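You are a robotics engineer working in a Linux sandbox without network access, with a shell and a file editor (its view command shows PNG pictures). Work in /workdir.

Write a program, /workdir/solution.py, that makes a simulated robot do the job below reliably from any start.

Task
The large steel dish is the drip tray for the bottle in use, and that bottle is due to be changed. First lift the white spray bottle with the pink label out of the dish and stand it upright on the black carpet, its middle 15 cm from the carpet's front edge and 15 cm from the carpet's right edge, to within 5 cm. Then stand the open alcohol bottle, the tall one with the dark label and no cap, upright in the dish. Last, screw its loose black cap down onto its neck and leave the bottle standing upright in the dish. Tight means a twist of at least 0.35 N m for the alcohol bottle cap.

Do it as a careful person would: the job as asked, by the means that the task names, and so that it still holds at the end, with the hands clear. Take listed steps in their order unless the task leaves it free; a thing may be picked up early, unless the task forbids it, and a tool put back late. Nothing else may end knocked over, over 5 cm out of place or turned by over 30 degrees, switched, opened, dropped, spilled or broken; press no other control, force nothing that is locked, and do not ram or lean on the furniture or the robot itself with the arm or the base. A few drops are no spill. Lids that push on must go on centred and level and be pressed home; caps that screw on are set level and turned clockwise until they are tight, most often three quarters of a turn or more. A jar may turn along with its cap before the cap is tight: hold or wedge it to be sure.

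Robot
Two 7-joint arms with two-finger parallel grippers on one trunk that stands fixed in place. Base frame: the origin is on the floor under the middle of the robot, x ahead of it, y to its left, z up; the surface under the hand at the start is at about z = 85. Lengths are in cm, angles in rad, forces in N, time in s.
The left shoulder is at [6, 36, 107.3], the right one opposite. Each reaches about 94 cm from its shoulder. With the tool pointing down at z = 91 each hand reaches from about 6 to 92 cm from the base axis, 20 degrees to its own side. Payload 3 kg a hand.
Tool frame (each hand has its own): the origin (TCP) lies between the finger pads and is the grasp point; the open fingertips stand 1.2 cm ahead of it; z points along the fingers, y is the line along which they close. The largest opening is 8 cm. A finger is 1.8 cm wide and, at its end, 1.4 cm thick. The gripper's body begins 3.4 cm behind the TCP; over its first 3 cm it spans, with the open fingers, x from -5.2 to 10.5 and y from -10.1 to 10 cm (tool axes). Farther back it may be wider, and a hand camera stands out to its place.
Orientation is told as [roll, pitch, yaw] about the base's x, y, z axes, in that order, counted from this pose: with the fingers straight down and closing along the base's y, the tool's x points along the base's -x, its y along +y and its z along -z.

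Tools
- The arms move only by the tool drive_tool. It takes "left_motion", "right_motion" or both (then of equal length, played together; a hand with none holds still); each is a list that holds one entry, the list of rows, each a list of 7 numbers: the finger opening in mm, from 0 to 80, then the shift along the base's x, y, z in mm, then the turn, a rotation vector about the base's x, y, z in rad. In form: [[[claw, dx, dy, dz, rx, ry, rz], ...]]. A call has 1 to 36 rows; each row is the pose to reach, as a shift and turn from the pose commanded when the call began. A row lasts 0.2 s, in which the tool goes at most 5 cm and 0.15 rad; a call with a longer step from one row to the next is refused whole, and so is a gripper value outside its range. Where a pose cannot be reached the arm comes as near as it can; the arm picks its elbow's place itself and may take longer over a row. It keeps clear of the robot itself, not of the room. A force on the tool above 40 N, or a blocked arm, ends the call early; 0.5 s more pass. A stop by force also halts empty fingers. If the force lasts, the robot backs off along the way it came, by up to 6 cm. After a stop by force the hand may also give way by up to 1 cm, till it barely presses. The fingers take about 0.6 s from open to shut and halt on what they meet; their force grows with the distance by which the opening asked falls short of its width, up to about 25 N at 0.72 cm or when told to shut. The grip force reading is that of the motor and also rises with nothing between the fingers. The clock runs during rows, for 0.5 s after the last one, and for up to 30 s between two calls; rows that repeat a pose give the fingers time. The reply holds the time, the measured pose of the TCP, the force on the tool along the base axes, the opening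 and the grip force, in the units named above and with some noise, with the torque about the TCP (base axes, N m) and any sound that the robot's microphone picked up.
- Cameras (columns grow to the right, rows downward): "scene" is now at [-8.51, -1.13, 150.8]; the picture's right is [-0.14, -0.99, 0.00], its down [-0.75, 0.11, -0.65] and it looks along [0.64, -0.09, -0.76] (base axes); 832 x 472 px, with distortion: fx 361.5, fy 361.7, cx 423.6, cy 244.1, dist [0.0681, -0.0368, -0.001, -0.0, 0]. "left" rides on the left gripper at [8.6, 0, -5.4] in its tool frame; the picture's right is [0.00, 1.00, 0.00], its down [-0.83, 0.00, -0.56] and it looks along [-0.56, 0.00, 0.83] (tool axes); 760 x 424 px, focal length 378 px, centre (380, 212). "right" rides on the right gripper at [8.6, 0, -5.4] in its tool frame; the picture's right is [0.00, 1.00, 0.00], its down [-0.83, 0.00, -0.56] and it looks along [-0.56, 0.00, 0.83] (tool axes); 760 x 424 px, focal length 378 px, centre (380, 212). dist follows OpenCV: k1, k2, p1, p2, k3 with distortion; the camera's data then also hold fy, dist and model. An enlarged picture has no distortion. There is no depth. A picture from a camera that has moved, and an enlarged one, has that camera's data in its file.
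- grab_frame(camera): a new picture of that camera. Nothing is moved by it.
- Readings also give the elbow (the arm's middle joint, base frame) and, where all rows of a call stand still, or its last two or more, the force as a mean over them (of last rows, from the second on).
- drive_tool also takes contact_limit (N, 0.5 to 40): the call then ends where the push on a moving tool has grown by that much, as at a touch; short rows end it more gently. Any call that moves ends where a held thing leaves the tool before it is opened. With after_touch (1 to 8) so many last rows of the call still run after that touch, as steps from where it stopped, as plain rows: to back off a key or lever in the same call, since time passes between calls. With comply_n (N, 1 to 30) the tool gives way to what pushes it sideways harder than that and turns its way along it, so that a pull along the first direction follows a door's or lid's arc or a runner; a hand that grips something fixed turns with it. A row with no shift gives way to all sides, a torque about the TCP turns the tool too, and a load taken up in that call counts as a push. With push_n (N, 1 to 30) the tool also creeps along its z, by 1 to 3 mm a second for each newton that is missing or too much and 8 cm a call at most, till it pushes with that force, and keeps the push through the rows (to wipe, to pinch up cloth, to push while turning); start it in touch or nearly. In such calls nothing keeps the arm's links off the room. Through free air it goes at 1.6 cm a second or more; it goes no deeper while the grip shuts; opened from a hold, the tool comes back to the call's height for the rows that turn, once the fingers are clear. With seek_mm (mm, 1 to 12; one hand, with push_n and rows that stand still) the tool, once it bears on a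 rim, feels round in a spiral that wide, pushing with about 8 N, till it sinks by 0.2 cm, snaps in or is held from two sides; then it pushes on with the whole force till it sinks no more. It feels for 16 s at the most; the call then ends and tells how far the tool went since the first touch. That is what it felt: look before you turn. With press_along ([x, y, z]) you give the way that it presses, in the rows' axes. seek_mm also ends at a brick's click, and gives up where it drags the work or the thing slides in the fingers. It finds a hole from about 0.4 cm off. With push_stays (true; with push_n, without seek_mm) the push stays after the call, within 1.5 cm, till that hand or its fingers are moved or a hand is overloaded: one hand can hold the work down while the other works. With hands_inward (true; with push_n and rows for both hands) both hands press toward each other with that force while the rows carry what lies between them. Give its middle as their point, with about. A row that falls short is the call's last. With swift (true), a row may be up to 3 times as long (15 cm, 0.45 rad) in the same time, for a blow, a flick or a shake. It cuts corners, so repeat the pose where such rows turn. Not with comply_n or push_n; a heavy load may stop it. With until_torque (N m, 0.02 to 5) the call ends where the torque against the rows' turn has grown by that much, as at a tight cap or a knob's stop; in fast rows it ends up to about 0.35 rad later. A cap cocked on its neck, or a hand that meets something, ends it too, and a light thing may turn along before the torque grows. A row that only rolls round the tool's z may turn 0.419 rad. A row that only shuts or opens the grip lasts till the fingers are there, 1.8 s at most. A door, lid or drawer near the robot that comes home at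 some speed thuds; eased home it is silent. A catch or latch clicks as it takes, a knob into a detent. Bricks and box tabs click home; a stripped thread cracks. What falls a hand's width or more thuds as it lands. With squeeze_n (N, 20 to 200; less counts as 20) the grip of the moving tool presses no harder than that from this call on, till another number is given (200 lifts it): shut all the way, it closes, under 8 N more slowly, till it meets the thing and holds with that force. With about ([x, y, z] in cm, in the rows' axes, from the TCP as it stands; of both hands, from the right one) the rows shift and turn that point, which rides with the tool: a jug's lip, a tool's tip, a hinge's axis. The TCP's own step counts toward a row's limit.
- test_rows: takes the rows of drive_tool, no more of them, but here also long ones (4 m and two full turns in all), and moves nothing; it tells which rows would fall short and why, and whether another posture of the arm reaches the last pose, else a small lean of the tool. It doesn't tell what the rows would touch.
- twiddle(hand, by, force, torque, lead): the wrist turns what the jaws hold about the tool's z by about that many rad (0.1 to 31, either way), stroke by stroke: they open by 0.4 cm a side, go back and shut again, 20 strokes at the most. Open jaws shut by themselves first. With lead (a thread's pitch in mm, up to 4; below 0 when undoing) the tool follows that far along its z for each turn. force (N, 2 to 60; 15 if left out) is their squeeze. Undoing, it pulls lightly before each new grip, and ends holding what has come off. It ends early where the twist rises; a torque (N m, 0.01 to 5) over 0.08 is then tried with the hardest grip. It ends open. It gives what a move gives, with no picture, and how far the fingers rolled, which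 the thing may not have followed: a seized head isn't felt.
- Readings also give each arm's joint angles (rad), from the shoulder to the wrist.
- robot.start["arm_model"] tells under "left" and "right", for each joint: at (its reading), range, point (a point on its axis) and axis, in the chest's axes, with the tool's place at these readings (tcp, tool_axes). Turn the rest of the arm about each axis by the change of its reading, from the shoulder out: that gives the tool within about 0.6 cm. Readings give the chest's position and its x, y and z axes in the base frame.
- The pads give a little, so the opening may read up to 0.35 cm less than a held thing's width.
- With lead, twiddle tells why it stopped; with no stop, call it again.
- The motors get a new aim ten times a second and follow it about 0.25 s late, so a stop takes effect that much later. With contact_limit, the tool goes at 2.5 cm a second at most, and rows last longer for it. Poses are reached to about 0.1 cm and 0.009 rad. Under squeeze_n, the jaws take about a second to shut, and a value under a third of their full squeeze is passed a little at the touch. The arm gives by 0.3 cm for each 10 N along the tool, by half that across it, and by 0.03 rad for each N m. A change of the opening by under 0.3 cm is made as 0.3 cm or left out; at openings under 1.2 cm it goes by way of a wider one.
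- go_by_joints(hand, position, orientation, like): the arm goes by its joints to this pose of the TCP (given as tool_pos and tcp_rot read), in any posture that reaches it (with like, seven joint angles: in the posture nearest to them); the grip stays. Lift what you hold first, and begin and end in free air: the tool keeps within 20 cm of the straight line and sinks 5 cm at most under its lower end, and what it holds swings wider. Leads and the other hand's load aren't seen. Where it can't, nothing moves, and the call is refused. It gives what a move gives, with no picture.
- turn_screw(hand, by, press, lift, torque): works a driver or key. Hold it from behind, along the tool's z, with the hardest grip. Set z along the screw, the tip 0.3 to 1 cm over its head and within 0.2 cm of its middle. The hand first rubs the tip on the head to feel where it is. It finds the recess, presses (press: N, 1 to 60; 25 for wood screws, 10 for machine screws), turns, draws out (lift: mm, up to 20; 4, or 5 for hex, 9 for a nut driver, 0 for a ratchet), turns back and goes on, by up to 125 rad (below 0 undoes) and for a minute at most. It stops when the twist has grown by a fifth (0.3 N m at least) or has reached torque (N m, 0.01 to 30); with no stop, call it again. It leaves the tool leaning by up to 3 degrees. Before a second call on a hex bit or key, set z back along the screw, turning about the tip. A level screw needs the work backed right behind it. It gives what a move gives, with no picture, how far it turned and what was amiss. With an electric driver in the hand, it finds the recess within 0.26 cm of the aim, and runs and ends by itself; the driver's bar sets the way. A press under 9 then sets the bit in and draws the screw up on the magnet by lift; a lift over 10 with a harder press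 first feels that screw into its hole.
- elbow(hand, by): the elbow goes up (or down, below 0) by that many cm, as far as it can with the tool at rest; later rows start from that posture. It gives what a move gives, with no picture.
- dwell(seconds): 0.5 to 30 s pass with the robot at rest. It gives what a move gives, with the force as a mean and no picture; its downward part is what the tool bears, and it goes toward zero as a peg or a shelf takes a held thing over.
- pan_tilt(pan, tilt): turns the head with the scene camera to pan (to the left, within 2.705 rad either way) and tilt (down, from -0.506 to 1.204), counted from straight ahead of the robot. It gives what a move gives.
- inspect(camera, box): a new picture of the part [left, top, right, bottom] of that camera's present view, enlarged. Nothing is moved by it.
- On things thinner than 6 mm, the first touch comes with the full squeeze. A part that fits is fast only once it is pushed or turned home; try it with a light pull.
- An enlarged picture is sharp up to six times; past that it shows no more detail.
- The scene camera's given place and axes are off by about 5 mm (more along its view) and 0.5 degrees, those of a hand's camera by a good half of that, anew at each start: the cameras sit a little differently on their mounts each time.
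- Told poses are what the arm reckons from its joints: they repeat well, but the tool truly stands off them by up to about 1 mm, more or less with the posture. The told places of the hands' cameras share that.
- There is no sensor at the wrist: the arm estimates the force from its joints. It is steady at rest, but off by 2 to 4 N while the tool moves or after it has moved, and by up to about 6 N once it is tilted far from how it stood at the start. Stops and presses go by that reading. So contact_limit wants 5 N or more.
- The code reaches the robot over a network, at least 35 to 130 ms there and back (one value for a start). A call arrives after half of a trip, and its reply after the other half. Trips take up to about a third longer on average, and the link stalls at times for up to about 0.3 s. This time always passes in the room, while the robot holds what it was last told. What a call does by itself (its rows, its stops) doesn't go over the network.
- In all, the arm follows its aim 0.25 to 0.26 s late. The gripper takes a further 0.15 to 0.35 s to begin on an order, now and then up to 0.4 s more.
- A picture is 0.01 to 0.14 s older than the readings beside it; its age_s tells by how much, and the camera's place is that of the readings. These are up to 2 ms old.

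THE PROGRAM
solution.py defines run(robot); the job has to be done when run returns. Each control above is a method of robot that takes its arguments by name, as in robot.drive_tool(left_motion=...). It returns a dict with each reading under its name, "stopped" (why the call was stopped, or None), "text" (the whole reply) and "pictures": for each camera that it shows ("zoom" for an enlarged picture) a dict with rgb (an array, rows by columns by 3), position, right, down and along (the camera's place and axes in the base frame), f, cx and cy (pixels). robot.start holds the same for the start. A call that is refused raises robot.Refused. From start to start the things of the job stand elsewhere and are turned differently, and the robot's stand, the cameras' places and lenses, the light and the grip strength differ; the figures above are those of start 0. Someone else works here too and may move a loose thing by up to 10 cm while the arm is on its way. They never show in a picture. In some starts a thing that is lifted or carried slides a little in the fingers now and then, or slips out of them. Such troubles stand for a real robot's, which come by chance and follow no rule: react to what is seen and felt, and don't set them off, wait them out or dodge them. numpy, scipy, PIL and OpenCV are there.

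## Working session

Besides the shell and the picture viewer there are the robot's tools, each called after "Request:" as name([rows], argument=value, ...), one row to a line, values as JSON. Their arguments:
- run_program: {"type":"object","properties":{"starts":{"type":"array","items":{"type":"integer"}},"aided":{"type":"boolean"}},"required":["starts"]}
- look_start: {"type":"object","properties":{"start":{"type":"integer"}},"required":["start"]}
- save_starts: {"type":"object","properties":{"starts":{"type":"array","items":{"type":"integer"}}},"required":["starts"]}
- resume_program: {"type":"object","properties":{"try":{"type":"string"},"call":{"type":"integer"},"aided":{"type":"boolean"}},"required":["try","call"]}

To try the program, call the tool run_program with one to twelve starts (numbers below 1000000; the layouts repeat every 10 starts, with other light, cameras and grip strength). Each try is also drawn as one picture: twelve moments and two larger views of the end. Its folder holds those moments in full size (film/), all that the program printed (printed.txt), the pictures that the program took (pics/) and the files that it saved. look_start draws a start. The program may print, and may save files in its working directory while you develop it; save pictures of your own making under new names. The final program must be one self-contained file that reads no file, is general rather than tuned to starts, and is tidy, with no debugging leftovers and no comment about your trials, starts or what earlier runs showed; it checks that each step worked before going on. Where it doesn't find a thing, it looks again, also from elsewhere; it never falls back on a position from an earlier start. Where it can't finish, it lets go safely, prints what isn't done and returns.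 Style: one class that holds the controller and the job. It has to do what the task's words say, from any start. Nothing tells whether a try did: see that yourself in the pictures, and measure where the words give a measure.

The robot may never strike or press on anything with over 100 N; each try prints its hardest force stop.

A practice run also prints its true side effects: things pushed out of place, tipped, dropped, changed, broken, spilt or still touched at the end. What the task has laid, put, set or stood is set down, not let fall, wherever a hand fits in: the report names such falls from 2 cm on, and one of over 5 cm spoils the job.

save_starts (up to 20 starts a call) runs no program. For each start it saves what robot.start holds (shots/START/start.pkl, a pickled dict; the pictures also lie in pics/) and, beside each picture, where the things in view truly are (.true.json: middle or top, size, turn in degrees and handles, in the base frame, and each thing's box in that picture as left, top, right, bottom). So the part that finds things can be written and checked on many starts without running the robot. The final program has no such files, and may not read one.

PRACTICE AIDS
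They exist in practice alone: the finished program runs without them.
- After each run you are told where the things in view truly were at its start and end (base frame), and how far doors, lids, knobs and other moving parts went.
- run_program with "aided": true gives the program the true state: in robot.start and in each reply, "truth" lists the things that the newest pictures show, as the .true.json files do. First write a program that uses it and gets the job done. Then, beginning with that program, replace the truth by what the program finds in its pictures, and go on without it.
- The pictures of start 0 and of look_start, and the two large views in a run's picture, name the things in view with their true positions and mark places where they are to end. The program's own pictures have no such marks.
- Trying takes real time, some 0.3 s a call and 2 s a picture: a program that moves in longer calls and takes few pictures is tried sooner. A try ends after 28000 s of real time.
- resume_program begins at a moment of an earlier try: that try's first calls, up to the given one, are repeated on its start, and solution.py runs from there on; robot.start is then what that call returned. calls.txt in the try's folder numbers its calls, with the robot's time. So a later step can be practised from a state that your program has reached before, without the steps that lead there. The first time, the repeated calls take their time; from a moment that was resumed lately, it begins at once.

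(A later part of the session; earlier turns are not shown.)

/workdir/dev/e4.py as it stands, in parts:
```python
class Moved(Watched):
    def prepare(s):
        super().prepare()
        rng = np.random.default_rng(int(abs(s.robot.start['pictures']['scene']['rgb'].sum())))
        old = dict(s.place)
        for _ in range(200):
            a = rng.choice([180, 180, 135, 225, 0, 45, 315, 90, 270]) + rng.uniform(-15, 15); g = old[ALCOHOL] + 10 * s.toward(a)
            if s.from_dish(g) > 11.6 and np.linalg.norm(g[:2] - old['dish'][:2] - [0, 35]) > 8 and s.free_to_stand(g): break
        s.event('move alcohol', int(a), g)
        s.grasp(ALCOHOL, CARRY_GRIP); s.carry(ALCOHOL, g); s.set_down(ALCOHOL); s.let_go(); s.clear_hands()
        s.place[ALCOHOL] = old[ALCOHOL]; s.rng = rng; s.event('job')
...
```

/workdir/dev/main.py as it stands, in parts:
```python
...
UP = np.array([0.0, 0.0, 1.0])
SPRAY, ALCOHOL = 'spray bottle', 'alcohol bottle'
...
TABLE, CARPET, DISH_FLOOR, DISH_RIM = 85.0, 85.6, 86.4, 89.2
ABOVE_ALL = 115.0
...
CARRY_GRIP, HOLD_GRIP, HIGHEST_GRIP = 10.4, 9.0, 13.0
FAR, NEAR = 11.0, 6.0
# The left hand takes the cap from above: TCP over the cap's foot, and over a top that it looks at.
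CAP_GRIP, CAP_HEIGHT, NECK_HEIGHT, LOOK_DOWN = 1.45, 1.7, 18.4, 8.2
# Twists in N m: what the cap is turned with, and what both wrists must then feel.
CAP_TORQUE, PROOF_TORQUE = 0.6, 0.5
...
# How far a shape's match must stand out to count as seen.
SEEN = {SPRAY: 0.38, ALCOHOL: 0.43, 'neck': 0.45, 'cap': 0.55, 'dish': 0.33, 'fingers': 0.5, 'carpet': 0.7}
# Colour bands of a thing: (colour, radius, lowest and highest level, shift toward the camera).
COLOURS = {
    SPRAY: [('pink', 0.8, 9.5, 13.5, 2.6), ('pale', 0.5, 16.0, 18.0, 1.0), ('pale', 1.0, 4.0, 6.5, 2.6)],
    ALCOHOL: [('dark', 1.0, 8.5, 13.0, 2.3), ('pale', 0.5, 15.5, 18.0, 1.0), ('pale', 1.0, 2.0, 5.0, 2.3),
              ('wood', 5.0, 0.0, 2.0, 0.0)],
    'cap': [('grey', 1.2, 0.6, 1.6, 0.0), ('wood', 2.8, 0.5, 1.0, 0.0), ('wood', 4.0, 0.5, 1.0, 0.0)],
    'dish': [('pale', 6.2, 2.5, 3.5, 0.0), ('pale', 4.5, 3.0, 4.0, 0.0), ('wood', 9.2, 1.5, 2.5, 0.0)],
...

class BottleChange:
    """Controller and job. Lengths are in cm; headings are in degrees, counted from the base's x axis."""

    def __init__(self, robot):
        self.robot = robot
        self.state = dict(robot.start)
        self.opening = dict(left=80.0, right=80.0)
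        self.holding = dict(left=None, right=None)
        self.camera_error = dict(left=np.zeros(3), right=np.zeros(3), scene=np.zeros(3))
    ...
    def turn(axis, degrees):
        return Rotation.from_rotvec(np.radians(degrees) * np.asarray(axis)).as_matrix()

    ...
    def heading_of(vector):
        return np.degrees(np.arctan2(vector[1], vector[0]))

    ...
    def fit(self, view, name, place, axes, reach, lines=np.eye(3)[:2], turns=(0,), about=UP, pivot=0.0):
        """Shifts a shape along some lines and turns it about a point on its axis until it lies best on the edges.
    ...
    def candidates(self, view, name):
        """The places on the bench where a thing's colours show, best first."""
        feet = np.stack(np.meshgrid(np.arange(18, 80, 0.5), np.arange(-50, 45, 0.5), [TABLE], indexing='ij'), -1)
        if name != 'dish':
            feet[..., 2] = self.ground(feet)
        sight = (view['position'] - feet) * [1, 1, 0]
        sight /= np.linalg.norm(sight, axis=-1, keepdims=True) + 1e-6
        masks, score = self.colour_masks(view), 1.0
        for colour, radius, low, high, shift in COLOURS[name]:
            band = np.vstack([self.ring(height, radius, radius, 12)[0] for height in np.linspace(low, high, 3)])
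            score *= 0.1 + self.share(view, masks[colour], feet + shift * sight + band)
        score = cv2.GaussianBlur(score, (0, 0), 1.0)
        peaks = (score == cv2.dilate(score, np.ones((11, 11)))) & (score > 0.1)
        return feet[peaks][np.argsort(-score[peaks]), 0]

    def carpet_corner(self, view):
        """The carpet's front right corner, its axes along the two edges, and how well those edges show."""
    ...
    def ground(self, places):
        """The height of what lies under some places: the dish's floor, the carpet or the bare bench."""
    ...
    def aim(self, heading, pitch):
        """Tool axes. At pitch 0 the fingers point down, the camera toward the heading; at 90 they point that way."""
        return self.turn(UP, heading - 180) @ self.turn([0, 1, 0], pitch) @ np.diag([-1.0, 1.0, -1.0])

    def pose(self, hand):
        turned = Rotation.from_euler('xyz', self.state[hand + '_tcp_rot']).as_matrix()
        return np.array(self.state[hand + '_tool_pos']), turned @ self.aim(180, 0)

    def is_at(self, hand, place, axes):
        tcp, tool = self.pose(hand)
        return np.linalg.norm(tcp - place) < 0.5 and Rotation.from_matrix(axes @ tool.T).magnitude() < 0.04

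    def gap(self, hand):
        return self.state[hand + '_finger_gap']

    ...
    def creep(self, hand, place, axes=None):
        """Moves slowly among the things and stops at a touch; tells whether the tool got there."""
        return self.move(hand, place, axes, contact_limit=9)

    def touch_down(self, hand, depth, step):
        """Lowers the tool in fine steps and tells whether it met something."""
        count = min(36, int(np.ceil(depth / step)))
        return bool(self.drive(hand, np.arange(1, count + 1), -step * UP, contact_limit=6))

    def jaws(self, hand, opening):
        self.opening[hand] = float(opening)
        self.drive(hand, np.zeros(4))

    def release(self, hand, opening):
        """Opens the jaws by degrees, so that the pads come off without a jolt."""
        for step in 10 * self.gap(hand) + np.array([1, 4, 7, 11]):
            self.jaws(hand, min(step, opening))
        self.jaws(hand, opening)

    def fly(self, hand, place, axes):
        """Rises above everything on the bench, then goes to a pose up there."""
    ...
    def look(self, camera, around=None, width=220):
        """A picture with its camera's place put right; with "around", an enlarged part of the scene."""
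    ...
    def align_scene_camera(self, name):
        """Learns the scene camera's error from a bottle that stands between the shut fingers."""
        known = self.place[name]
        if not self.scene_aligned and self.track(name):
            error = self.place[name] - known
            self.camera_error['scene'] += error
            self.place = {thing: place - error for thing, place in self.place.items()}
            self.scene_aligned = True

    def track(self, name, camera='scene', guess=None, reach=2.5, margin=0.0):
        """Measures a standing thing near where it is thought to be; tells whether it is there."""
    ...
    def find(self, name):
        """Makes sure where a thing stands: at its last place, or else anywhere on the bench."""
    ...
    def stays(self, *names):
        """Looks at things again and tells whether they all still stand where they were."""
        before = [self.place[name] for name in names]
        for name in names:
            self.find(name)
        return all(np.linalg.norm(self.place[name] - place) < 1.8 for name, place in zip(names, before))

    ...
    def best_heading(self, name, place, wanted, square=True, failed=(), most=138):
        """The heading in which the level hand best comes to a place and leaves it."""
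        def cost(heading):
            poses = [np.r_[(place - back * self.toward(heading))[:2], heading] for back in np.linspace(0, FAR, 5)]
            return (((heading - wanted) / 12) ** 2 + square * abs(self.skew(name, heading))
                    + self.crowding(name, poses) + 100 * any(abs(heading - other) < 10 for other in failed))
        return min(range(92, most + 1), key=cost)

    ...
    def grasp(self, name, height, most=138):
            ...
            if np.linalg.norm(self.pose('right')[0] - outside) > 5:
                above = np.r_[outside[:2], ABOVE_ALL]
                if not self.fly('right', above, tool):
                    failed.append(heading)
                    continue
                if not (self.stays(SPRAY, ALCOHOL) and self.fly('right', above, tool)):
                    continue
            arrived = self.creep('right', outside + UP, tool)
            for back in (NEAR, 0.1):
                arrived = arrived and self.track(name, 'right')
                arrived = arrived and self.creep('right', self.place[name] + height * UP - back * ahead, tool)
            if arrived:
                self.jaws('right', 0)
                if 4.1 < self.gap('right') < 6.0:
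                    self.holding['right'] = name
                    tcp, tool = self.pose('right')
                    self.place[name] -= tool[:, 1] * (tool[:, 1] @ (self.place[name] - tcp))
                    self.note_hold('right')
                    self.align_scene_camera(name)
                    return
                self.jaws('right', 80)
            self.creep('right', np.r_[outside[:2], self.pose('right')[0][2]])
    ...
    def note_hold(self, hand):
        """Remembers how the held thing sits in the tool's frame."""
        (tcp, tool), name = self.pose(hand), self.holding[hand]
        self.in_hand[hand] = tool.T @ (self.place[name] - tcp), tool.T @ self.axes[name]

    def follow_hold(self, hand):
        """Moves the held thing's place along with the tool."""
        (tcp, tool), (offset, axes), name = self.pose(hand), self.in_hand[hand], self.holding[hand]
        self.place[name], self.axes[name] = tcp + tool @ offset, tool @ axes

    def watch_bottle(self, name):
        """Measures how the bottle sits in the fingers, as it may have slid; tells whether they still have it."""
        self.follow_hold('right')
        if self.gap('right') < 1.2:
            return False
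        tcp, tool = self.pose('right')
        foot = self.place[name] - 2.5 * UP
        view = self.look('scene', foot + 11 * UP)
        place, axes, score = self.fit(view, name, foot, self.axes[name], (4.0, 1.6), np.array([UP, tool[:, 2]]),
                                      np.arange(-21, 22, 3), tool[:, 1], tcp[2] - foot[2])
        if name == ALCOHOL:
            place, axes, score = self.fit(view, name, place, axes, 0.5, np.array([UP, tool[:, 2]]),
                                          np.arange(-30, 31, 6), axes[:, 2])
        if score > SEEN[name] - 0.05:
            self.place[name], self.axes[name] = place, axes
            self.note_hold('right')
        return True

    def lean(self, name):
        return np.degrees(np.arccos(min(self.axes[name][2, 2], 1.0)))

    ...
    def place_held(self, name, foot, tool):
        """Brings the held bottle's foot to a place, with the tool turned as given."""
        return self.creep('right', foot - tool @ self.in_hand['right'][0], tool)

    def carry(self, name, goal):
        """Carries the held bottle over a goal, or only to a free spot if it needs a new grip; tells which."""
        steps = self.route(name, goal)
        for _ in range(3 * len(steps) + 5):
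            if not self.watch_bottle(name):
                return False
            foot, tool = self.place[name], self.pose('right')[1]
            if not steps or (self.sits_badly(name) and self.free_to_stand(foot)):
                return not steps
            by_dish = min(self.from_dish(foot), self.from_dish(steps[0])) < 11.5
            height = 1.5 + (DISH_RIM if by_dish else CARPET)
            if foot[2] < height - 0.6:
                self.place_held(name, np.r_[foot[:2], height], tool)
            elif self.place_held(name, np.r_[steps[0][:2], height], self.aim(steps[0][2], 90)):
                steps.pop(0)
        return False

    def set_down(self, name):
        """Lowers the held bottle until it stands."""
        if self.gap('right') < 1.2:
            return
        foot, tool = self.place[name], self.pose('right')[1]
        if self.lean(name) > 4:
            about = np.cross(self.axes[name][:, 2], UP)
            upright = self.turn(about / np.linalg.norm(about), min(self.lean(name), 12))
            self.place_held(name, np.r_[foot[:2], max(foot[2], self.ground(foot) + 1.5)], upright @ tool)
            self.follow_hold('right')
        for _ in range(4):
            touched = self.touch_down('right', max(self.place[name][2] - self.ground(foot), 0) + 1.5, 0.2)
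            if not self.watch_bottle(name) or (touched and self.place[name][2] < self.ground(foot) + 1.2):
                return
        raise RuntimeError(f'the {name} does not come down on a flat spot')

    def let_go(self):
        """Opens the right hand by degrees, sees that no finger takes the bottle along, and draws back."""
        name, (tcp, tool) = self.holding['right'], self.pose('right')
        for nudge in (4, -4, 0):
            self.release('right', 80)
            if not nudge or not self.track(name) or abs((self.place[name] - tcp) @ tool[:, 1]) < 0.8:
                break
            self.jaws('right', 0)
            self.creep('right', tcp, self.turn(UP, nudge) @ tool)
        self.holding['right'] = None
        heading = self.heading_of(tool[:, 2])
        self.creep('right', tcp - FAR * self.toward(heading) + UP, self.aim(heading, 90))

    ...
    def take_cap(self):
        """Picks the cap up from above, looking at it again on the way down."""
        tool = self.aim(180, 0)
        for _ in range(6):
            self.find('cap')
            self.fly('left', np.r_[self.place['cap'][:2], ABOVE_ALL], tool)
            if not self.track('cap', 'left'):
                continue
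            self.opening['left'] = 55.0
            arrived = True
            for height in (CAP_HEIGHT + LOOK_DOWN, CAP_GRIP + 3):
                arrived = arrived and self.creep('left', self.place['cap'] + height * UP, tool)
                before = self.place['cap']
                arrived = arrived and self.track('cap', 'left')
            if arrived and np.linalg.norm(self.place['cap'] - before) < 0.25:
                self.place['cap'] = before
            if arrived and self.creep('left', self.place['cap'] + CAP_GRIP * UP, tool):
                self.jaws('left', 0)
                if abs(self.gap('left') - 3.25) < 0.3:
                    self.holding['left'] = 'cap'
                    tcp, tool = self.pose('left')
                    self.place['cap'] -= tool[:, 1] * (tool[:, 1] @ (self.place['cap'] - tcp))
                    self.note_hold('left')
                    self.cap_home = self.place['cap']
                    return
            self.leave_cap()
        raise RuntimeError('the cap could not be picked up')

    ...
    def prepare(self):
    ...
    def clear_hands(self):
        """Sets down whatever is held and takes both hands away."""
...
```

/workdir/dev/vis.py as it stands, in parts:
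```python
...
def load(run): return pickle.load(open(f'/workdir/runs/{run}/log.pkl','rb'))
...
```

```bash
cd /workdir; awk '$1>=80 && $1<=97' runs/015_start10/diag.txt | sed 's/ q \[.*//' | cut -c1-125; ls runs/015_start10/pics | grep zoom.png | tr '\n' ' '; echo; grep -n -c . runs/015_start10/calls.txt; grep -E "inspect" runs/015_start10/calls.txt | cut -d' ' -f1 | tr '\n' ' '
```

```text
80    . drive_tool right t 111.6 [33.94 -7.54 96.42] gap 7.99 F [-1.2, -0.2, 2.5]
81    fit alcohol bottle [33.43  2.96 85.  ] yaw 75 lean 0.0 score 0.63 err [-0.17  0.06  0.  ] cpu 0.3
82    . drive_tool right t 114.4 [33.53 -3.04 95.41] gap 7.99 F [-1.6, 0.6, 2.1]
83    fit alcohol bottle [33.47  2.92 85.  ] yaw 75 lean 0.0 score 0.71 err [-0.13  0.02  0.  ] cpu 0.3
84    . drive_tool right t 117.8 [33.56  2.87 95.4 ] gap 7.99 F [-1.5, -0.2, 1.2]
85    . drive_tool right t 119.8 [33.58  2.86 95.41] gap 5.04 F [-1.1, 0.0, 1.1]
85    [ align_scene_camera alcohol bottle
85    ] align_scene_camera None {'left': array([0.03, 0.11, 0.12]), 'right': array([-0.02, -0.18, -0.13]), 'scene': array([ 0
85   ] grasp None
85   [ carry alcohol bottle
85    [ route alcohol bottle
85    ] route [[34.0, -1.0, 99.0], [34.0, -5.0, 106.0], [34.0, -8.0, 113.0], [35.0, -12.0, 119.0], [35.0, -16.0, 126.0], [35.
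86    fit alcohol bottle [33.54  3.43 84.97] yaw 75 lean 0.0 score 0.46 err [-0.06  0.53 -0.03] cpu 0.3
86    fit alcohol bottle [33.54  3.4  84.97] yaw 72 lean 0.0 score 0.43 err [-0.06  0.5  -0.03] cpu 0.1
87    . drive_tool right t 122.5 [33.55  2.82 97.58] gap 4.57 F [-1.1, 1.5, -0.7]
87    !! CHANGE alcohol bottle right [-2.   0.1  0.2] tilt 0 z 85.2
88    fit alcohol bottle [33.61  0.66 85.64] yaw 72 lean 9.4 score 0.22 err [ 0.01 -2.34  0.44] cpu 0.3
88    fit alcohol bottle [33.62  0.39 85.64] yaw 92 lean 9.4 score 0.21 err [ 0.02 -2.61  0.44] cpu 0.1
89    . drive_tool right t 125.3 [33.88 -1.45 97.47] gap 4.57 F [-1.3, 3.2, 0.0]
90    fit alcohol bottle [33.78 -0.92 85.38] yaw 79 lean 0.2 score 0.41 err [-0.12  0.38  0.18] cpu 0.4
90    fit alcohol bottle [33.76 -0.8  85.27] yaw 99 lean 0.2 score 0.51 err [-0.14  0.5   0.07] cpu 0.1
91    . drive_tool right t 127.2 [33.88 -1.48 99.27] gap 4.57 F [-0.4, 1.4, -1.9]
92    fit alcohol bottle [33.74 -0.73 87.07] yaw 99 lean 0.8 score 0.61 err [-0.16  0.57  0.07] cpu 0.3
92    fit alcohol bottle [33.75 -0.75 87.04] yaw 98 lean 0.8 score 0.49 err [-0.15  0.55  0.04] cpu 0.1
93    . drive_tool right t 129.8 [34.26 -5.26 99.42] gap 4.57 F [0.2, 1.2, 0.1]
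94    fit alcohol bottle [34.13 -4.64 87.25] yaw 105 lean 0.6 score 0.61 err [-0.17  0.46  0.15] cpu 0.3
94    fit alcohol bottle [34.11 -4.57 87.24] yaw 103 lean 0.6 score 0.56 err [-0.19  0.53  0.14] cpu 0.1
95    . drive_tool right t 132.3 [ 34.24  -5.31 102.78] gap 4.57 F [-0.4, -0.9, -1.2]
96    fit alcohol bottle [34.1  -4.63 90.64] yaw 103 lean 0.6 score 0.65 err [-0.1   0.47  0.14] cpu 0.4
96    fit alcohol bottle [34.1  -4.64 90.64] yaw 103 lean 0.6 score 0.55 err [-0.1   0.46  0.14] cpu 0.1
97    . drive_tool right t 134.9 [ 34.55  -9.06 102.86] gap 4.54 F [1.2, 2.2, 0.3]
97    !! CHANGE alcohol bottle right [-0.5 -0.1  0. ] tilt 1 z 90.0
009_zoom.png 011_zoom.png 013_zoom.png 014_zoom.png 015_zoom.png 018_zoom.png 019_zoom.png 028_zoom.png 029_zoom.png 031_zoom.png 034_zoom.png 036_zoom.png 038_zoom.png 041_zoom.png 043_zoom.png 046_zoom.png 048_zoom.png 050_zoom.png 053_zoom.png 055_zoom.png 058_zoom.png 065_zoom.png 075_zoom.png 088_zoom.png 089_zoom.png 090_zoom.png 094_zoom.png 095_zoom.png 104_zoom.png 106_zoom.png 109_zoom.png 111_zoom.png 113_zoom.png 116_zoom.png 118_zoom.png 120_zoom.png 123_zoom.png 125_zoom.png 126_zoom.png 129_zoom.png 136_zoom.png 139_zoom.png 143_zoom.png 144_zoom.png 162_zoom.png 197_zoom.png 
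168
8 10 12 13 14 16 17 24 25 27 29 31 33 35 37 39 41 43 45 47 49 55 63 73 74 75 78 79 86 88 90 92 94 96 98 100 102 104 105 107 113 116 119 120 135 165 
```

```bash
cd /workdir; python - <<'EOF'
import glob, re, numpy as np
rows=[]
for f in sorted(glob.glob('runs/01[0589]_*/diag.txt')):
    L=open(f).read().split('\n'); gap=None; head=None
    for i,l in enumerate(L):
        m=re.search(r'drive_tool right .* gap (\S+)',l)
        if m: gap=float(m.group(1))
        if '] route' in l and 'alcohol' in L[i-1]:
            st=eval(l.split('route')[1]); 
            if len(st)<3: continue
            h=2*st[0][2]-st[1][2]
            ys=[float(re.search(r'yaw (\S+)',x).group(1)) for x in L[i+1:i+3] if 'fit alcohol' in x]
            if len(ys)==2: rows.append((gap,round((ys[0]-h+45)%90-45),round((ys[1]-h+45)%90-45)))
print(sorted(rows))
EOF
```

```text
[(4.55, 0, 2), (4.56, 1, 2), (4.6, -17, -7), (4.62, -4, -3), (4.66, -19, -5), (4.68, -19, -7), (4.68, 6, 4), (4.69, 6, 4), (4.69, 7, 5), (4.7, 12, 4), (4.77, 9, 9), (4.77, 11, 11), (4.79, 11, 9), (4.8, -17, -11), (4.8, 10, 9), (4.8, 10, 11), (4.81, 12, 12), (4.82, -18, -15), (4.82, 10, 10), (4.83, -13, -14), (4.83, -13, -12), (4.83, -13, -11), (4.84, 11, 11), (4.85, -13, -14), (4.89, 18, 18), (4.92, -19, -14), (4.93, -21, -22), (4.93, -19, -18), (4.93, -18, -19), (4.93, -17, -15), (4.94, -20, -20), (4.97, 21, 20), (4.97, 23, 21), (5.02, 25, 18), (5.02, 26, 23), (5.03, 27, 27), (5.04, -17, -20), (5.08, 29, 25), (5.38, 28, 28), (5.52, 33, 34)]
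```

```bash
cd /workdir/dev; python - <<'EOF'
s = open('main.py').read()
def rep(a, b, n=1):
    global s
    assert s.count(a) >= 1, a
    s = s.replace(a, b, n)
rep('''        """Learns the scene camera's error from a bottle that stands between the shut fingers."""
        known = self.place[name]
        if not self.scene_aligned and self.track(name):''', '''        """Learns the scene camera's error from a bottle that the right hand has just measured."""
        known = self.place[name]
        if not self.scene_aligned and self.track(name, reach=4):''')
rep('''            for back in (NEAR, 0.1):
                arrived = arrived and self.track(name, 'right')
                arrived = arrived and self.creep('right', self.place[name] + height * UP - back * ahead, tool)
            if arrived:
                self.jaws('right', 0)
''', '''            arrived = arrived and self.track(name, 'right', reach=4)
            arrived = arrived and self.creep('right', self.place[name] + height * UP - NEAR * ahead, tool)
            if arrived and self.track(name, 'right'):
                self.align_scene_camera(name)
                if self.creep('right', self.place[name] + height * UP, tool):
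                    self.jaws('right', 0)
''')
a = s.index("    def watch_bottle(self, name):"); b = s.index("    def lean(self, name):")
s = s[:a] + '''    def watch_bottle(self, name):
        """Measures how the bottle sits in the fingers, as it may have slid; tells whether it was seen there."""
        self.follow_hold('right')
        tcp, tool = self.pose('right')
        if name == ALCOHOL:
            skew, most = self.skew(name, self.heading_of(tool[:, 2])), SKEW_PER_CM * max(self.gap('right') - 4.56, 0)
            self.axes[name] = self.turn(UP, np.clip(skew, -most, most) - skew) @ self.axes[name]
        foot = self.place[name] - 2.5 * UP
        place, axes, score = self.fit(self.look('scene', foot + 11 * UP), name, foot, self.axes[name], (4.0, 1.6),
                                      np.array([UP, tool[:, 2]]), np.arange(-21, 22, 3), tool[:, 1], tcp[2] - foot[2])
        if score > SEEN['held']:
            self.place[name], self.axes[name] = place, axes
        self.note_hold('right')
        return score > SEEN['held']

    def lost_bottle(self):
        return self.gap('right') < 1.2

''' + s[b:]
rep("'fingers': 0.5, 'carpet': 0.7}", "'fingers': 0.5, 'carpet': 0.7,\n        'held': 0.3}")
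rep("FAR, NEAR = 11.0, 6.0\n", "FAR, NEAR = 11.0, 6.0\n# Degrees by which the square bottle stands askew between the pads, for each cm that they stay wider than it is.\nSKEW_PER_CM = 48.0\n")
rep('''            if not self.watch_bottle(name):
                return False
            foot, tool = self.place[name], self.pose('right')[1]
''', '''            if self.lost_bottle():
                return False
            spare = 1.5 if self.watch_bottle(name) else 4.5
            foot, tool = self.place[name], self.pose('right')[1]
''')
rep("height = 1.5 + (DISH_RIM if by_dish else CARPET)", "height = spare + (DISH_RIM if by_dish else CARPET)")
a = s.index("    def set_down(self, name):"); b = s.index("    def let_go(self):")
s = s[:a] + '''    def set_down(self, name):
        """Lowers the held bottle until it stands."""
        foot, tool = self.place[name], self.pose('right')[1]
        if self.lean(name) > 4 and not self.lost_bottle():
            about = np.cross(self.axes[name][:, 2], UP)
            upright = self.turn(about / np.linalg.norm(about), min(self.lean(name), 12))
            self.place_held(name, np.r_[foot[:2], max(foot[2], self.ground(foot) + 1.5)], upright @ tool)
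            self.follow_hold('right')
        touches = 0
        for _ in range(4):
            if self.lost_bottle():
                return
            touched = self.touch_down('right', max(self.place[name][2] - self.ground(foot), 0) + 1.5, 0.2)
            touches = touches + 1 if touched else 0
            self.watch_bottle(name)
            if touches > 1 or (touched and self.place[name][2] < self.ground(foot) + 1.2):
                return
        raise RuntimeError(f'the {name} does not come to stand')

''' + s[b:]
rep("if not nudge or not self.track(name) or abs((self.place[name] - tcp) @ tool[:, 1]) < 0.8:\n                break",
    "caught = name == ALCOHOL and self.track(name) and abs((self.place[name] - tcp) @ tool[:, 1]) > 0.8\n            if not (caught and nudge):\n                break")
open('main.py', 'w').write(s)
EOF
grep -n "def grasp" -A42 main.py
cat > t11.py <<'EOF'
import glob, json, numpy as np, cv2, main
from PIL import Image
from main import *
class Fake: start = {}
src = open('main.py').read().replace("return feet[peaks][np.argsort(-score[peaks]), 0]", "return np.sort(score[peaks])[::-1][:3]")
ns = {}; exec(src, ns)
out = {n: [] for n in COLOURS}
for d in sorted(glob.glob('../runs/01[59]_*')):
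    f = sorted(glob.glob(d + '/pics/*_scene.png'))[1]
    v = {k: np.array(x) if isinstance(x, list) else x for k, x in json.load(open(f[:-4] + '.json')).items()}; v['rgb'] = np.array(Image.open(f).convert('RGB'))
    w = ns['BottleChange'](Fake); c, ax, sc = w.carpet_corner(v); w.place['carpet'], w.axes['carpet'] = c, ax; w.place['dish'] = c - [12.8, 3, 0.6]
    for n in COLOURS: out[n].append(np.r_[w.candidates(v, n), 0, 0][:2])
for n in out: o = np.array(out[n]); print(n, np.sort(o[:, 0]).round(2)[[0, 1, 2, 10, -1]], 'second', o[:, 1].max().round(2))
EOF
python t11.py
```

```text
477:    def grasp(self, name, height, most=138):
478-        """Takes a bottle from the side, in a heading up to "most", looking at it again at each stage of the way."""
479-        failed = []
480-        for _ in range(8):
481-            heading = self.best_heading(name, self.place[name], 120, failed=failed, most=most)
482-            ahead, tool = self.toward(heading), self.aim(heading, 90)
483-            outside = self.place[name] + height * UP - FAR * ahead
484-            if np.linalg.norm(self.pose('right')[0] - outside) > 5:
485-                above = np.r_[outside[:2], ABOVE_ALL]
486-                if not self.fly('right', above, tool):
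487-                    failed.append(heading)
488-                    continue
489-                if not (self.stays(SPRAY, ALCOHOL) and self.fly('right', above, tool)):
490-                    continue
491-            arrived = self.creep('right', outside + UP, tool)
492-            arrived = arrived and self.track(name, 'right', reach=4)
493-            arrived = arrived and self.creep('right', self.place[name] + height * UP - NEAR * ahead, tool)
494-            if arrived and self.track(name, 'right'):
495-                self.align_scene_camera(name)
496-                if self.creep('right', self.place[name] + height * UP, tool):
497-                    self.jaws('right', 0)
498-                if 4.1 < self.gap('right') < 6.0:
499-                    self.holding['right'] = name
500-                    tcp, tool = self.pose('right')
501-                    self.place[name] -= tool[:, 1] * (tool[:, 1] @ (self.place[name] - tcp))
502-                    self.note_hold('right')
503-                    self.align_scene_camera(name)
504-                    return
505-                self.jaws('right', 80)
506-            self.creep('right', np.r_[outside[:2], self.pose('right')[0][2]])
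507-            if self.stays(name):
508-                failed.append(heading)
509-        raise RuntimeError(f'the {name} could not be grasped')
510-
511-    def note_hold(self, hand):
512-        """Remembers how the held thing sits in the tool's frame."""
513-        (tcp, tool), name = self.pose(hand), self.holding[hand]
514-        self.in_hand[hand] = tool.T @ (self.place[name] - tcp), tool.T @ self.axes[name]
515-
516-    def follow_hold(self, hand):
517-        """Moves the held thing's place along with the tool."""
518-        (tcp, tool), (offset, axes), name = self.pose(hand), self.in_hand[hand], self.holding[hand]
519-        self.place[name], self.axes[name] = tcp + tool @ offset, tool @ axes
spray bottle [1.01 1.03 1.04 1.08 1.15] second 0.25
alcohol bottle [0.89 0.9  0.93 1.   1.19] second 0.4
cap [0.85 0.86 0.86 1.   1.08] second 0.89
dish [0.6  0.62 0.63 0.71 0.82] second 0.57
```

```bash
cd /workdir/dev; python - <<'EOF'
s = open('main.py').read()
def rep(a, b, n=1):
    global s
    assert s.count(a) >= 1, a
    s = s.replace(a, b, n)
a = s.index("    def grasp(self, name"); b = s.index("    def note_hold(self, hand):")
s = s[:a] + '''    def close_in(self, name, height, tool):
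        """Brings the open right hand round a bottle, by way of a stop where it sees the bottle straight ahead."""
        for _ in range(4):
            if not self.track(name, 'right', reach=4):
                break
            grip = self.place[name] + height * UP
            if self.is_at('right', grip - NEAR * tool[:, 2], tool):
                self.align_scene_camera(name)
                return self.creep('right', grip, tool)
            if not self.creep('right', grip - NEAR * tool[:, 2], tool):
                break
        return False

    def grasp(self, name, height, most=138):
        """Takes a bottle from the side, in a heading up to "most", looking at it again at each stage of the way."""
        failed = []
        for _ in range(8):
            heading = self.best_heading(name, self.place[name], 120, failed=failed, most=most)
            tool = self.aim(heading, 90)
            outside = self.place[name] + (height + 1) * UP - FAR * tool[:, 2]
            if np.linalg.norm(self.pose('right')[0] - outside) > 5:
                above = np.r_[outside[:2], ABOVE_ALL]
                if not self.fly('right', above, tool):
                    failed.append(heading)
                    continue
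                if not (self.stays(SPRAY, ALCOHOL) and self.fly('right', above, tool)):
                    continue
            if self.creep('right', outside, tool) and self.close_in(name, height, tool):
                self.jaws('right', 0)
                if 4.1 < self.gap('right') < 6.0:
                    self.take_hold('right', name)
                    self.align_scene_camera(name)
                    return
                self.release('right', 80)
            self.creep('right', np.r_[outside[:2], self.pose('right')[0][2]])
            if self.stays(name):
                failed.append(heading)
        raise RuntimeError(f'the {name} could not be grasped')

    def take_hold(self, hand, name):
        """Notes that a hand has a thing, which the pads have pushed to the middle between them."""
        tcp, tool = self.pose(hand)
        self.holding[hand] = name
        self.place[name] = self.place[name] - tool[:, 1] * (tool[:, 1] @ (self.place[name] - tcp))
        self.note_hold(hand)

''' + s[b:]
rep('''                    self.holding['left'] = 'cap'
                    tcp, tool = self.pose('left')
                    self.place['cap'] -= tool[:, 1] * (tool[:, 1] @ (self.place['cap'] - tcp))
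                    self.note_hold('left')
''', '''                    self.take_hold('left', 'cap')
''')
rep("& (score > 0.1)", "& (score > 0.2)")
open('main.py', 'w').write(s)
e = open('e4.py').read()
e = e.replace("""    def prepare(s):
        super().prepare()
""", """    rng = None
    def stand(s, name, tolerance):
        if name == ALCOHOL and s.rng is None: s.shove()
        super().stand(name, tolerance)
    def shove(s):
        s.clear_hands(); s.find(ALCOHOL)
""")
open('e4.py', 'w').write(e)
EOF
cat > t12.py <<'EOF'
import glob, json, numpy as np, cv2
from PIL import Image
from main import *
class Fake: start = {}
for d in sorted(glob.glob('../runs/015_*')):
    f = sorted(glob.glob(d + '/pics/*_scene.png'))[1]
    v = {k: np.array(x) if isinstance(x, list) else x for k, x in json.load(open(f[:-4] + '.json')).items()}; v['rgb'] = np.array(Image.open(f).convert('RGB'))
    w = BottleChange(Fake); c, ax, sc = w.carpet_corner(v); w.place['carpet'], w.axes['carpet'] = c, ax; w.place['dish'] = c - [12.8, 3, 0.6]
    print(d[-7:], [(p - w.place['dish'])[:2].round().tolist() for p in w.candidates(v, 'cap')[:5]])
EOF
python t12.py; cat main.py mon.py e4.py > ../solution.py
```

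```text
start10 [[0.0, 35.0], [-2.0, 22.0], [20.0, -10.0], [-6.0, 35.0], [35.0, 64.0]]
start12 [[1.0, 35.0], [1.0, 49.0], [2.0, 18.0], [-20.0, 30.0], [23.0, -9.0]]
start15 [[1.0, 35.0], [0.0, 50.0], [0.0, 12.0], [-21.0, -16.0], [-10.0, 53.0]]
start17 [[0.0, 35.0], [-1.0, 28.0], [-20.0, 30.0], [0.0, 49.0], [21.0, -9.0]]
start20 [[1.0, 35.0], [0.0, 49.0], [-2.0, 22.0], [20.0, -9.0], [5.0, 44.0]]
start21 [[1.0, 34.0], [1.0, 49.0], [-10.0, 52.0], [-0.0, 12.0], [19.0, -11.0]]
start22 [[0.0, 35.0], [1.0, 18.0], [-13.0, 30.0], [-20.0, 31.0], [0.0, 50.0]]
start23 [[1.0, 35.0], [0.0, 50.0], [-1.0, 21.0], [20.0, -9.0], [35.0, 63.0]]
start24 [[1.0, 35.0], [0.0, 50.0], [-20.0, 31.0], [2.0, 29.0], [35.0, 63.0]]
start25 [[1.0, 35.0], [0.0, 49.0], [0.0, 12.0], [-13.0, 38.0], [24.0, -9.0]]
start26 [[-0.0, 35.0], [-1.0, 50.0], [-21.0, 33.0], [-1.0, 19.0], [35.0, 64.0]]
start27 [[0.0, 35.0], [-21.0, 30.0], [-1.0, 28.0], [24.0, -9.0], [-8.0, 45.0]]
```

```bash
cd /workdir; python - <<'EOF'
import glob
from PIL import Image
fs=[sorted(glob.glob(f'runs/015_start{k}/pics/*_scene.png'))[1] for k in (12,21)]
W=Image.new('RGB',(1248,354))
for i,f in enumerate(fs): W.paste(Image.open(f).convert('RGB').resize((624,354),Image.LANCZOS),(624*i,0))
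W.save('/tmp/m.png')
EOF
```

```text
(no output)
```

View /tmp/m.png

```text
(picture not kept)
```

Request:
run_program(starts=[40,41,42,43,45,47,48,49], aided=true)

```text
start 40: the program ran to its end; ended at 402 s after 219 calls; force stops 0; side effects: none; picture: runs/020_start40/film.png
truly, at the start (base frame, cm): glue activator bottle middle [35.2, -20.0, 95.6], turned -90.0 degrees; black bench carpet top [64.0, 5.0, 85.6], turned -90.0 degrees; alcohol bottle middle [33.6, 2.9, 94.2], turned 76.0 degrees; parts dish top [35.2, -20.0, 86.4], turned -90.0 degrees; activator spray button middle [35.2, -20.0, 105.9], slid to -0.0 (shut 0.0, open 0.4); alcohol bottle cap middle [35.0, 15.0, 85.8], turned -90.0 degrees; steel parts dish middle [35.2, -20.0, 87.1], turned -90.0 degrees; grey jack lead middle [78.5, 45.5, 89.4]
truly, at the end (base frame, cm): glue activator bottle middle [62.2, -1.8, 94.8], turned -118.0 degrees; black bench carpet top [64.0, 5.0, 85.6], turned -90.0 degrees; alcohol bottle middle [35.2, -20.1, 95.6], turned 112.0 degrees; parts dish top [35.2, -20.0, 86.4], turned -90.0 degrees; alcohol bottle cap middle [35.2, -20.1, 104.3], turned 2.0 degrees; steel parts dish middle [35.2, -20.0, 87.1], turned -90.0 degrees; activator spray button middle [62.2, -1.8, 105.1], slid to -0.0 (shut 0.0, open 0.4); cored solder wire middle [77.7, -34.9, 85.1], turned -87.0 degrees; soldering iron middle [83.5, -37.8, 88.9], turned -90.0 degrees
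truly, parts that move: activator spray button slides from 0 (shut) to 4 (open) mm: -0 at the start, -0 to -0 on the way, -0 at the end; multimeter dial turns from 0 (shut) to 180 (open) degrees: 0 at the start, 0 to 0 on the way, 0 at the end
Done.

start 41: the program ran to its end; ended at 538 s after 287 calls; force stops 0; side effects: none; picture: runs/020_start41/film.png
truly, at the start (base frame, cm): glue activator bottle middle [35.2, -25.0, 95.6], turned -90.0 degrees; black bench carpet top [64.0, 0.0, 85.6], turned -90.0 degrees; alcohol bottle middle [35.1, -12.8, 94.2], turned 58.0 degrees; parts dish top [35.2, -25.0, 86.4], turned -90.0 degrees; activator spray button middle [35.2, -25.0, 105.9], slid to -0.0 (shut 0.0, open 0.4); steel parts dish middle [35.2, -25.0, 87.1], turned -90.0 degrees; alcohol bottle cap middle [35.0, 10.0, 85.8], turned -90.0 degrees
truly, at the end (base frame, cm): glue activator bottle middle [62.8, -6.7, 94.8], turned -118.0 degrees; black bench carpet top [64.0, 0.0, 85.6], turned -90.0 degrees; alcohol bottle middle [34.6, -23.9, 95.6], turned 27.0 degrees; parts dish top [35.2, -25.0, 86.4], turned -90.0 degrees; alcohol bottle cap middle [34.6, -23.9, 104.3], turned 22.0 degrees; activator spray button middle [62.8, -6.7, 105.1], slid to -0.0 (shut 0.0, open 0.4); steel parts dish middle [35.2, -25.0, 87.1], turned -90.0 degrees; cored solder wire middle [77.6, -39.9, 85.1], turned -87.0 degrees; soldering iron middle [83.5, -42.8, 88.9], turned -90.0 degrees
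truly, parts that move: activator spray button slides from 0 (shut) to 4 (open) mm: -0 at the start, -0 to -0 on the way, -0 at the end; multimeter dial turns from 0 (shut) to 180 (open) degrees: 0 at the start, 0 to 0 on the way, 0 at the end
Stopped: the cap is not to be seen standing on the bench.
Not done: screwing its cap tight.

start 42: the program ran to its end; ended at 415 s after 232 calls; force stops 1, the hardest at 40 N; side effects: none; picture: runs/020_start42/film.png
truly, at the start (base frame, cm): glue activator bottle middle [40.2, -20.0, 95.6], turned -90.0 degrees; black bench carpet top [69.0, 5.0, 85.6], turned -90.0 degrees; alcohol bottle middle [41.8, -1.4, 94.2], turned -106.0 degrees; parts dish top [40.2, -20.0, 86.4], turned -90.0 degrees; activator spray button middle [40.2, -20.0, 105.9], slid to -0.0 (shut 0.0, open 0.4); alcohol bottle cap middle [40.0, 15.0, 85.8], turned -90.0 degrees; steel parts dish middle [40.2, -20.0, 87.1], turned -90.0 degrees
truly, at the end (base frame, cm): glue activator bottle middle [67.5, -1.2, 94.8], turned -118.0 degrees; black bench carpet top [69.0, 5.0, 85.6], turned -90.0 degrees; alcohol bottle middle [40.2, -20.4, 95.6], turned -68.0 degrees; parts dish top [40.2, -20.0, 86.4], turned -90.0 degrees; alcohol bottle cap middle [40.2, -20.4, 104.3], turned 1.0 degrees; steel parts dish middle [40.2, -20.0, 87.1], turned -90.0 degrees; activator spray button middle [67.5, -1.2, 105.1], slid to -0.0 (shut 0.0, open 0.4)
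truly, parts that move: activator spray button slides from 0 (shut) to 4 (open) mm: -0 at the start, -0 to -0 on the way, -0 at the end; multimeter dial turns from 0 (shut) to 180 (open) degrees: 0 at the start, 0 to 0 on the way, 0 at the end
Done.

start 43: the program ran to its end; ended at 416 s after 236 calls; force stops 0; side effects: none; picture: runs/020_start43/film.png
truly, at the start (base frame, cm): glue activator bottle middle [35.2, -20.0, 95.6], turned -90.0 degrees; black bench carpet top [64.0, 5.0, 85.6], turned -90.0 degrees; alcohol bottle middle [34.2, 1.3, 94.2], turned -150.0 degrees; parts dish top [35.2, -20.0, 86.4], turned -90.0 degrees; activator spray button middle [35.2, -20.0, 105.9], slid to -0.0 (shut 0.0, open 0.4); soldering iron middle [83.5, -37.8, 88.9], turned -90.0 degrees; cored solder wire middle [77.6, -34.9, 85.1], turned -87.0 degrees; soldering iron cradle middle [83.5, -39.8, 87.3], turned -90.0 degrees; single coil pickup middle [81.5, -9.6, 86.3], turned -82.0 degrees; steel parts dish middle [35.2, -20.0, 87.1], turned -90.0 degrees; soldering station power key middle [93.9, -42.8, 92.5], slid to -0.0 (shut 0.0, open 0.2)
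truly, at the end (base frame, cm): glue activator bottle middle [63.0, -1.5, 94.8], turned -118.0 degrees; black bench carpet top [64.0, 5.0, 85.6], turned -90.0 degrees; alcohol bottle middle [35.1, -20.1, 95.6], turned -157.0 degrees; parts dish top [35.2, -20.0, 86.4], turned -90.0 degrees; alcohol bottle cap middle [35.1, -20.1, 104.3], turned 0.0 degrees; steel parts dish middle [35.2, -20.0, 87.1], turned -90.0 degrees; activator spray button middle [63.0, -1.5, 105.1], slid to -0.0 (shut 0.0, open 0.4); soldering iron middle [83.5, -37.8, 88.9], turned -90.0 degrees
truly, parts that move: activator spray button slides from 0 (shut) to 4 (open) mm: -0 at the start, -0 to -0 on the way, -0 at the end; soldering station power key slides from 0 (shut) to 2 (open) mm: -0 at the start, -0 to -0 on the way, -0 at the end; multimeter dial turns from 0 (shut) to 180 (open) degrees: 0 at the start, 0 to 0 on the way, 0 at the end
Done.

start 45: the program ran to its end; ended at 406 s after 220 calls; force stops 0; side effects: none; picture: runs/020_start45/film.png
truly, at the start (base frame, cm): glue activator bottle middle [45.2, -20.0, 95.6], turned -90.0 degrees; black bench carpet top [74.0, 5.0, 85.6], turned -90.0 degrees; alcohol bottle middle [45.8, -7.5, 94.2], turned 170.0 degrees; parts dish top [45.2, -20.0, 86.4], turned -90.0 degrees; activator spray button middle [45.2, -20.0, 105.9], slid to -0.0 (shut 0.0, open 0.4); alcohol bottle cap middle [45.0, 15.0, 85.8], turned -90.0 degrees; steel parts dish middle [45.2, -20.0, 87.1], turned -90.0 degrees
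truly, at the end (base frame, cm): glue activator bottle middle [72.6, -1.7, 94.8], turned -115.0 degrees; black bench carpet top [74.0, 5.0, 85.6], turned -90.0 degrees; alcohol bottle middle [45.1, -20.1, 95.6], turned -154.0 degrees; parts dish top [45.2, -20.0, 86.4], turned -90.0 degrees; alcohol bottle cap middle [45.1, -20.1, 104.3], turned 17.0 degrees; steel parts dish middle [45.2, -20.0, 87.1], turned -90.0 degrees; activator spray button middle [72.6, -1.7, 105.1], slid to -0.0 (shut 0.0, open 0.4)
truly, parts that move: activator spray button slides from 0 (shut) to 4 (open) mm: -0 at the start, -0 to -0 on the way, -0 at the end; multimeter dial turns from 0 (shut) to 180 (open) degrees: 0 at the start, 0 to 0 on the way, 0 at the end
Done.

start 47: the program ran to its end; ended at 446 s after 242 calls; force stops 0; side effects: none; picture: runs/020_start47/film.png
truly, at the start (base frame, cm): glue activator bottle middle [40.2, -20.0, 95.6], turned -90.0 degrees; black bench carpet top [69.0, 5.0, 85.6], turned -90.0 degrees; alcohol bottle middle [40.1, 8.9, 94.2], turned -16.0 degrees; parts dish top [40.2, -20.0, 86.4], turned -90.0 degrees; activator spray button middle [40.2, -20.0, 105.9], slid to -0.0 (shut 0.0, open 0.4); alcohol bottle cap middle [40.0, 15.0, 85.8], turned -90.0 degrees; steel parts dish middle [40.2, -20.0, 87.1], turned -90.0 degrees
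truly, at the end (base frame, cm): glue activator bottle middle [67.7, -1.2, 94.8], turned -117.0 degrees; black bench carpet top [69.0, 5.0, 85.6], turned -90.0 degrees; alcohol bottle middle [40.0, -19.8, 95.6], turned 24.0 degrees; parts dish top [40.2, -20.0, 86.4], turned -90.0 degrees; alcohol bottle cap middle [40.0, -19.8, 104.3], turned 6.0 degrees; steel parts dish middle [40.2, -20.0, 87.1], turned -90.0 degrees; activator spray button middle [67.7, -1.2, 105.1], slid to -0.0 (shut 0.0, open 0.4)
truly, parts that move: activator spray button slides from 0 (shut) to 4 (open) mm: -0 at the start, -0 to -0 on the way, -0 at the end; multimeter dial turns from 0 (shut) to 180 (open) degrees: 0 at the start, 0 to 0 on the way, 0 at the end
Done.

start 48: the program ran to its end; ended at 406 s after 230 calls; force stops 0; side effects: none; picture: runs/020_start48/film.png
truly, at the start (base frame, cm): glue activator bottle middle [45.2, -20.0, 95.6], turned -90.0 degrees; black bench carpet top [74.0, 5.0, 85.6], turned -90.0 degrees; alcohol bottle middle [46.3, -1.9, 94.2], turned 148.0 degrees; parts dish top [45.2, -20.0, 86.4], turned -90.0 degrees; activator spray button middle [45.2, -20.0, 105.9], slid to -0.0 (shut 0.0, open 0.4); alcohol bottle cap middle [45.0, 15.0, 85.8], turned -90.0 degrees; steel parts dish middle [45.2, -20.0, 87.1], turned -90.0 degrees
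truly, at the end (base frame, cm): glue activator bottle middle [72.5, -1.2, 94.8], turned -118.0 degrees; black bench carpet top [74.0, 5.0, 85.6], turned -90.0 degrees; alcohol bottle middle [45.1, -20.1, 95.6], turned 107.0 degrees; parts dish top [45.2, -20.0, 86.4], turned -90.0 degrees; alcohol bottle cap middle [45.1, -20.1, 104.3], turned 8.0 degrees; steel parts dish middle [45.2, -20.0, 87.1], turned -90.0 degrees; activator spray button middle [72.5, -1.2, 105.1], slid to -0.0 (shut 0.0, open 0.4)
truly, parts that move: activator spray button slides from 0 (shut) to 4 (open) mm: -0 at the start, -0 to -0 on the way, -0 at the end; multimeter dial turns from 0 (shut) to 180 (open) degrees: 0 at the start, 0 to 0 on the way, 0 at the end
Done.

start 49: the program ran to its end; ended at 415 s after 225 calls; force stops 0; side effects: none; picture: runs/020_start49/film.png
truly, at the start (base frame, cm): glue activator bottle middle [45.2, -20.0, 95.6], turned -90.0 degrees; black bench carpet top [74.0, 5.0, 85.6], turned -90.0 degrees; alcohol bottle middle [43.8, -0.4, 94.2], turned 69.0 degrees; parts dish top [45.2, -20.0, 86.4], turned -90.0 degrees; activator spray button middle [45.2, -20.0, 105.9], slid to -0.0 (shut 0.0, open 0.4); steel parts dish middle [45.2, -20.0, 87.1], turned -90.0 degrees; cored solder wire middle [87.6, -34.9, 85.1], turned -87.0 degrees; soldering iron middle [93.5, -37.8, 88.9], turned -90.0 degrees; alcohol bottle cap middle [45.0, 15.0, 85.8], turned -90.0 degrees
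truly, at the end (base frame, cm): glue activator bottle middle [72.2, -2.0, 94.8], turned -118.0 degrees; black bench carpet top [74.0, 5.0, 85.6], turned -90.0 degrees; alcohol bottle middle [45.0, -20.1, 95.6], turned 22.0 degrees; parts dish top [45.2, -20.0, 86.4], turned -90.0 degrees; alcohol bottle cap middle [45.0, -20.1, 104.3], turned 0.0 degrees; steel parts dish middle [45.2, -20.0, 87.1], turned -90.0 degrees; activator spray button middle [72.2, -2.0, 105.1], slid to -0.0 (shut 0.0, open 0.4)
truly, parts that move: activator spray button slides from 0 (shut) to 4 (open) mm: -0 at the start, -0 to -0 on the way, -0 at the end; multimeter dial turns from 0 (shut) to 180 (open) degrees: 0 at the start, 0 to 0 on the way, 0 at the end
Done.
```

```bash
cd /workdir; for d in runs/020_*; do echo "== $d"; grep -v -E "grasp|take_cap |put_cap|job" $d/events.txt | cut -c1-150 | head -12; done
```

```text
== runs/020_start40
57 move alcohol 236 [27.93 -5.42 85.  ]
140 move cap 306 [40.88  6.96 85.  ]
219 calls t=401.3
== runs/020_start41
62 move alcohol 53 [41.14 -4.7  85.  ]
81 CHANGE alcohol bottle right [-0.   0.   0.4] tilt 1 z 86.7
147 move cap 176 [25.   10.57 85.  ]
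196 CHANGE alcohol bottle right [ 0.  -0.   0.1] tilt 4 z 86.5
217 CHANGE alcohol bottle right [-0.   0.   0.1] tilt 1 z 86.4
217 CHANGE cap None [ 0.3 -0.6 -0.1] tilt 1 z 103.4
238 CHANGE alcohol bottle right [ 0.1 -0.  -0.1] tilt 5 z 86.5
238 CHANGE cap None [ 0.2 -0.8  0.1] tilt 5 z 103.6
239 stopped: the grip shut on nothing
239 CHANGE alcohol bottle right [0.1 0.  0. ] tilt 10 z 86.6
239 CHANGE cap None [ 0.4 -0.6  0. ] tilt 10 z 103.6
241 take_cap_off ()
== runs/020_start42
57 move alcohol 168 [32.13  0.37 85.  ]
123 CHANGE alcohol bottle right [-0.  -0.2 -0.4] tilt 1 z 86.4
126 CHANGE alcohol bottle right [ 0.  -1.5 -0.1] tilt 0 z 86.4
128 CHANGE alcohol bottle right [-0.   1.8  0.3] tilt 0 z 86.4
150 move cap 148 [31.51 20.21 85.  ]
154 stopped in row 18 (left hand): the force on the tool passed its limit at 40 N (the readings are from after the
232 calls t=413.8
== runs/020_start43
61 move alcohol 190 [24.43 -0.23 85.  ]
146 move cap 8 [44.89 16.43 85.  ]
236 calls t=415.5
== runs/020_start45
31 CHANGE spray bottle right [-1.7 -0.   0.1] tilt 0 z 89.0
59 move alcohol 171 [35.8  -6.13 85.  ]
140 move cap 51 [51.26 22.86 85.  ]
220 calls t=405.0
== runs/020_start47
57 move alcohol 35 [48.34 14.2  85.  ]
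156 move cap 172 [30.04 16.32 85.  ]
242 calls t=444.7
== runs/020_start48
61 move alcohol 131 [39.61  5.88 85.  ]
150 move cap 182 [35.03 14.36 85.  ]
230 calls t=405.6
== runs/020_start49
57 move alcohol 33 [51.93  5.37 85.  ]
146 move cap 232 [38.88  7.03 85.  ]
225 calls t=414.2
```

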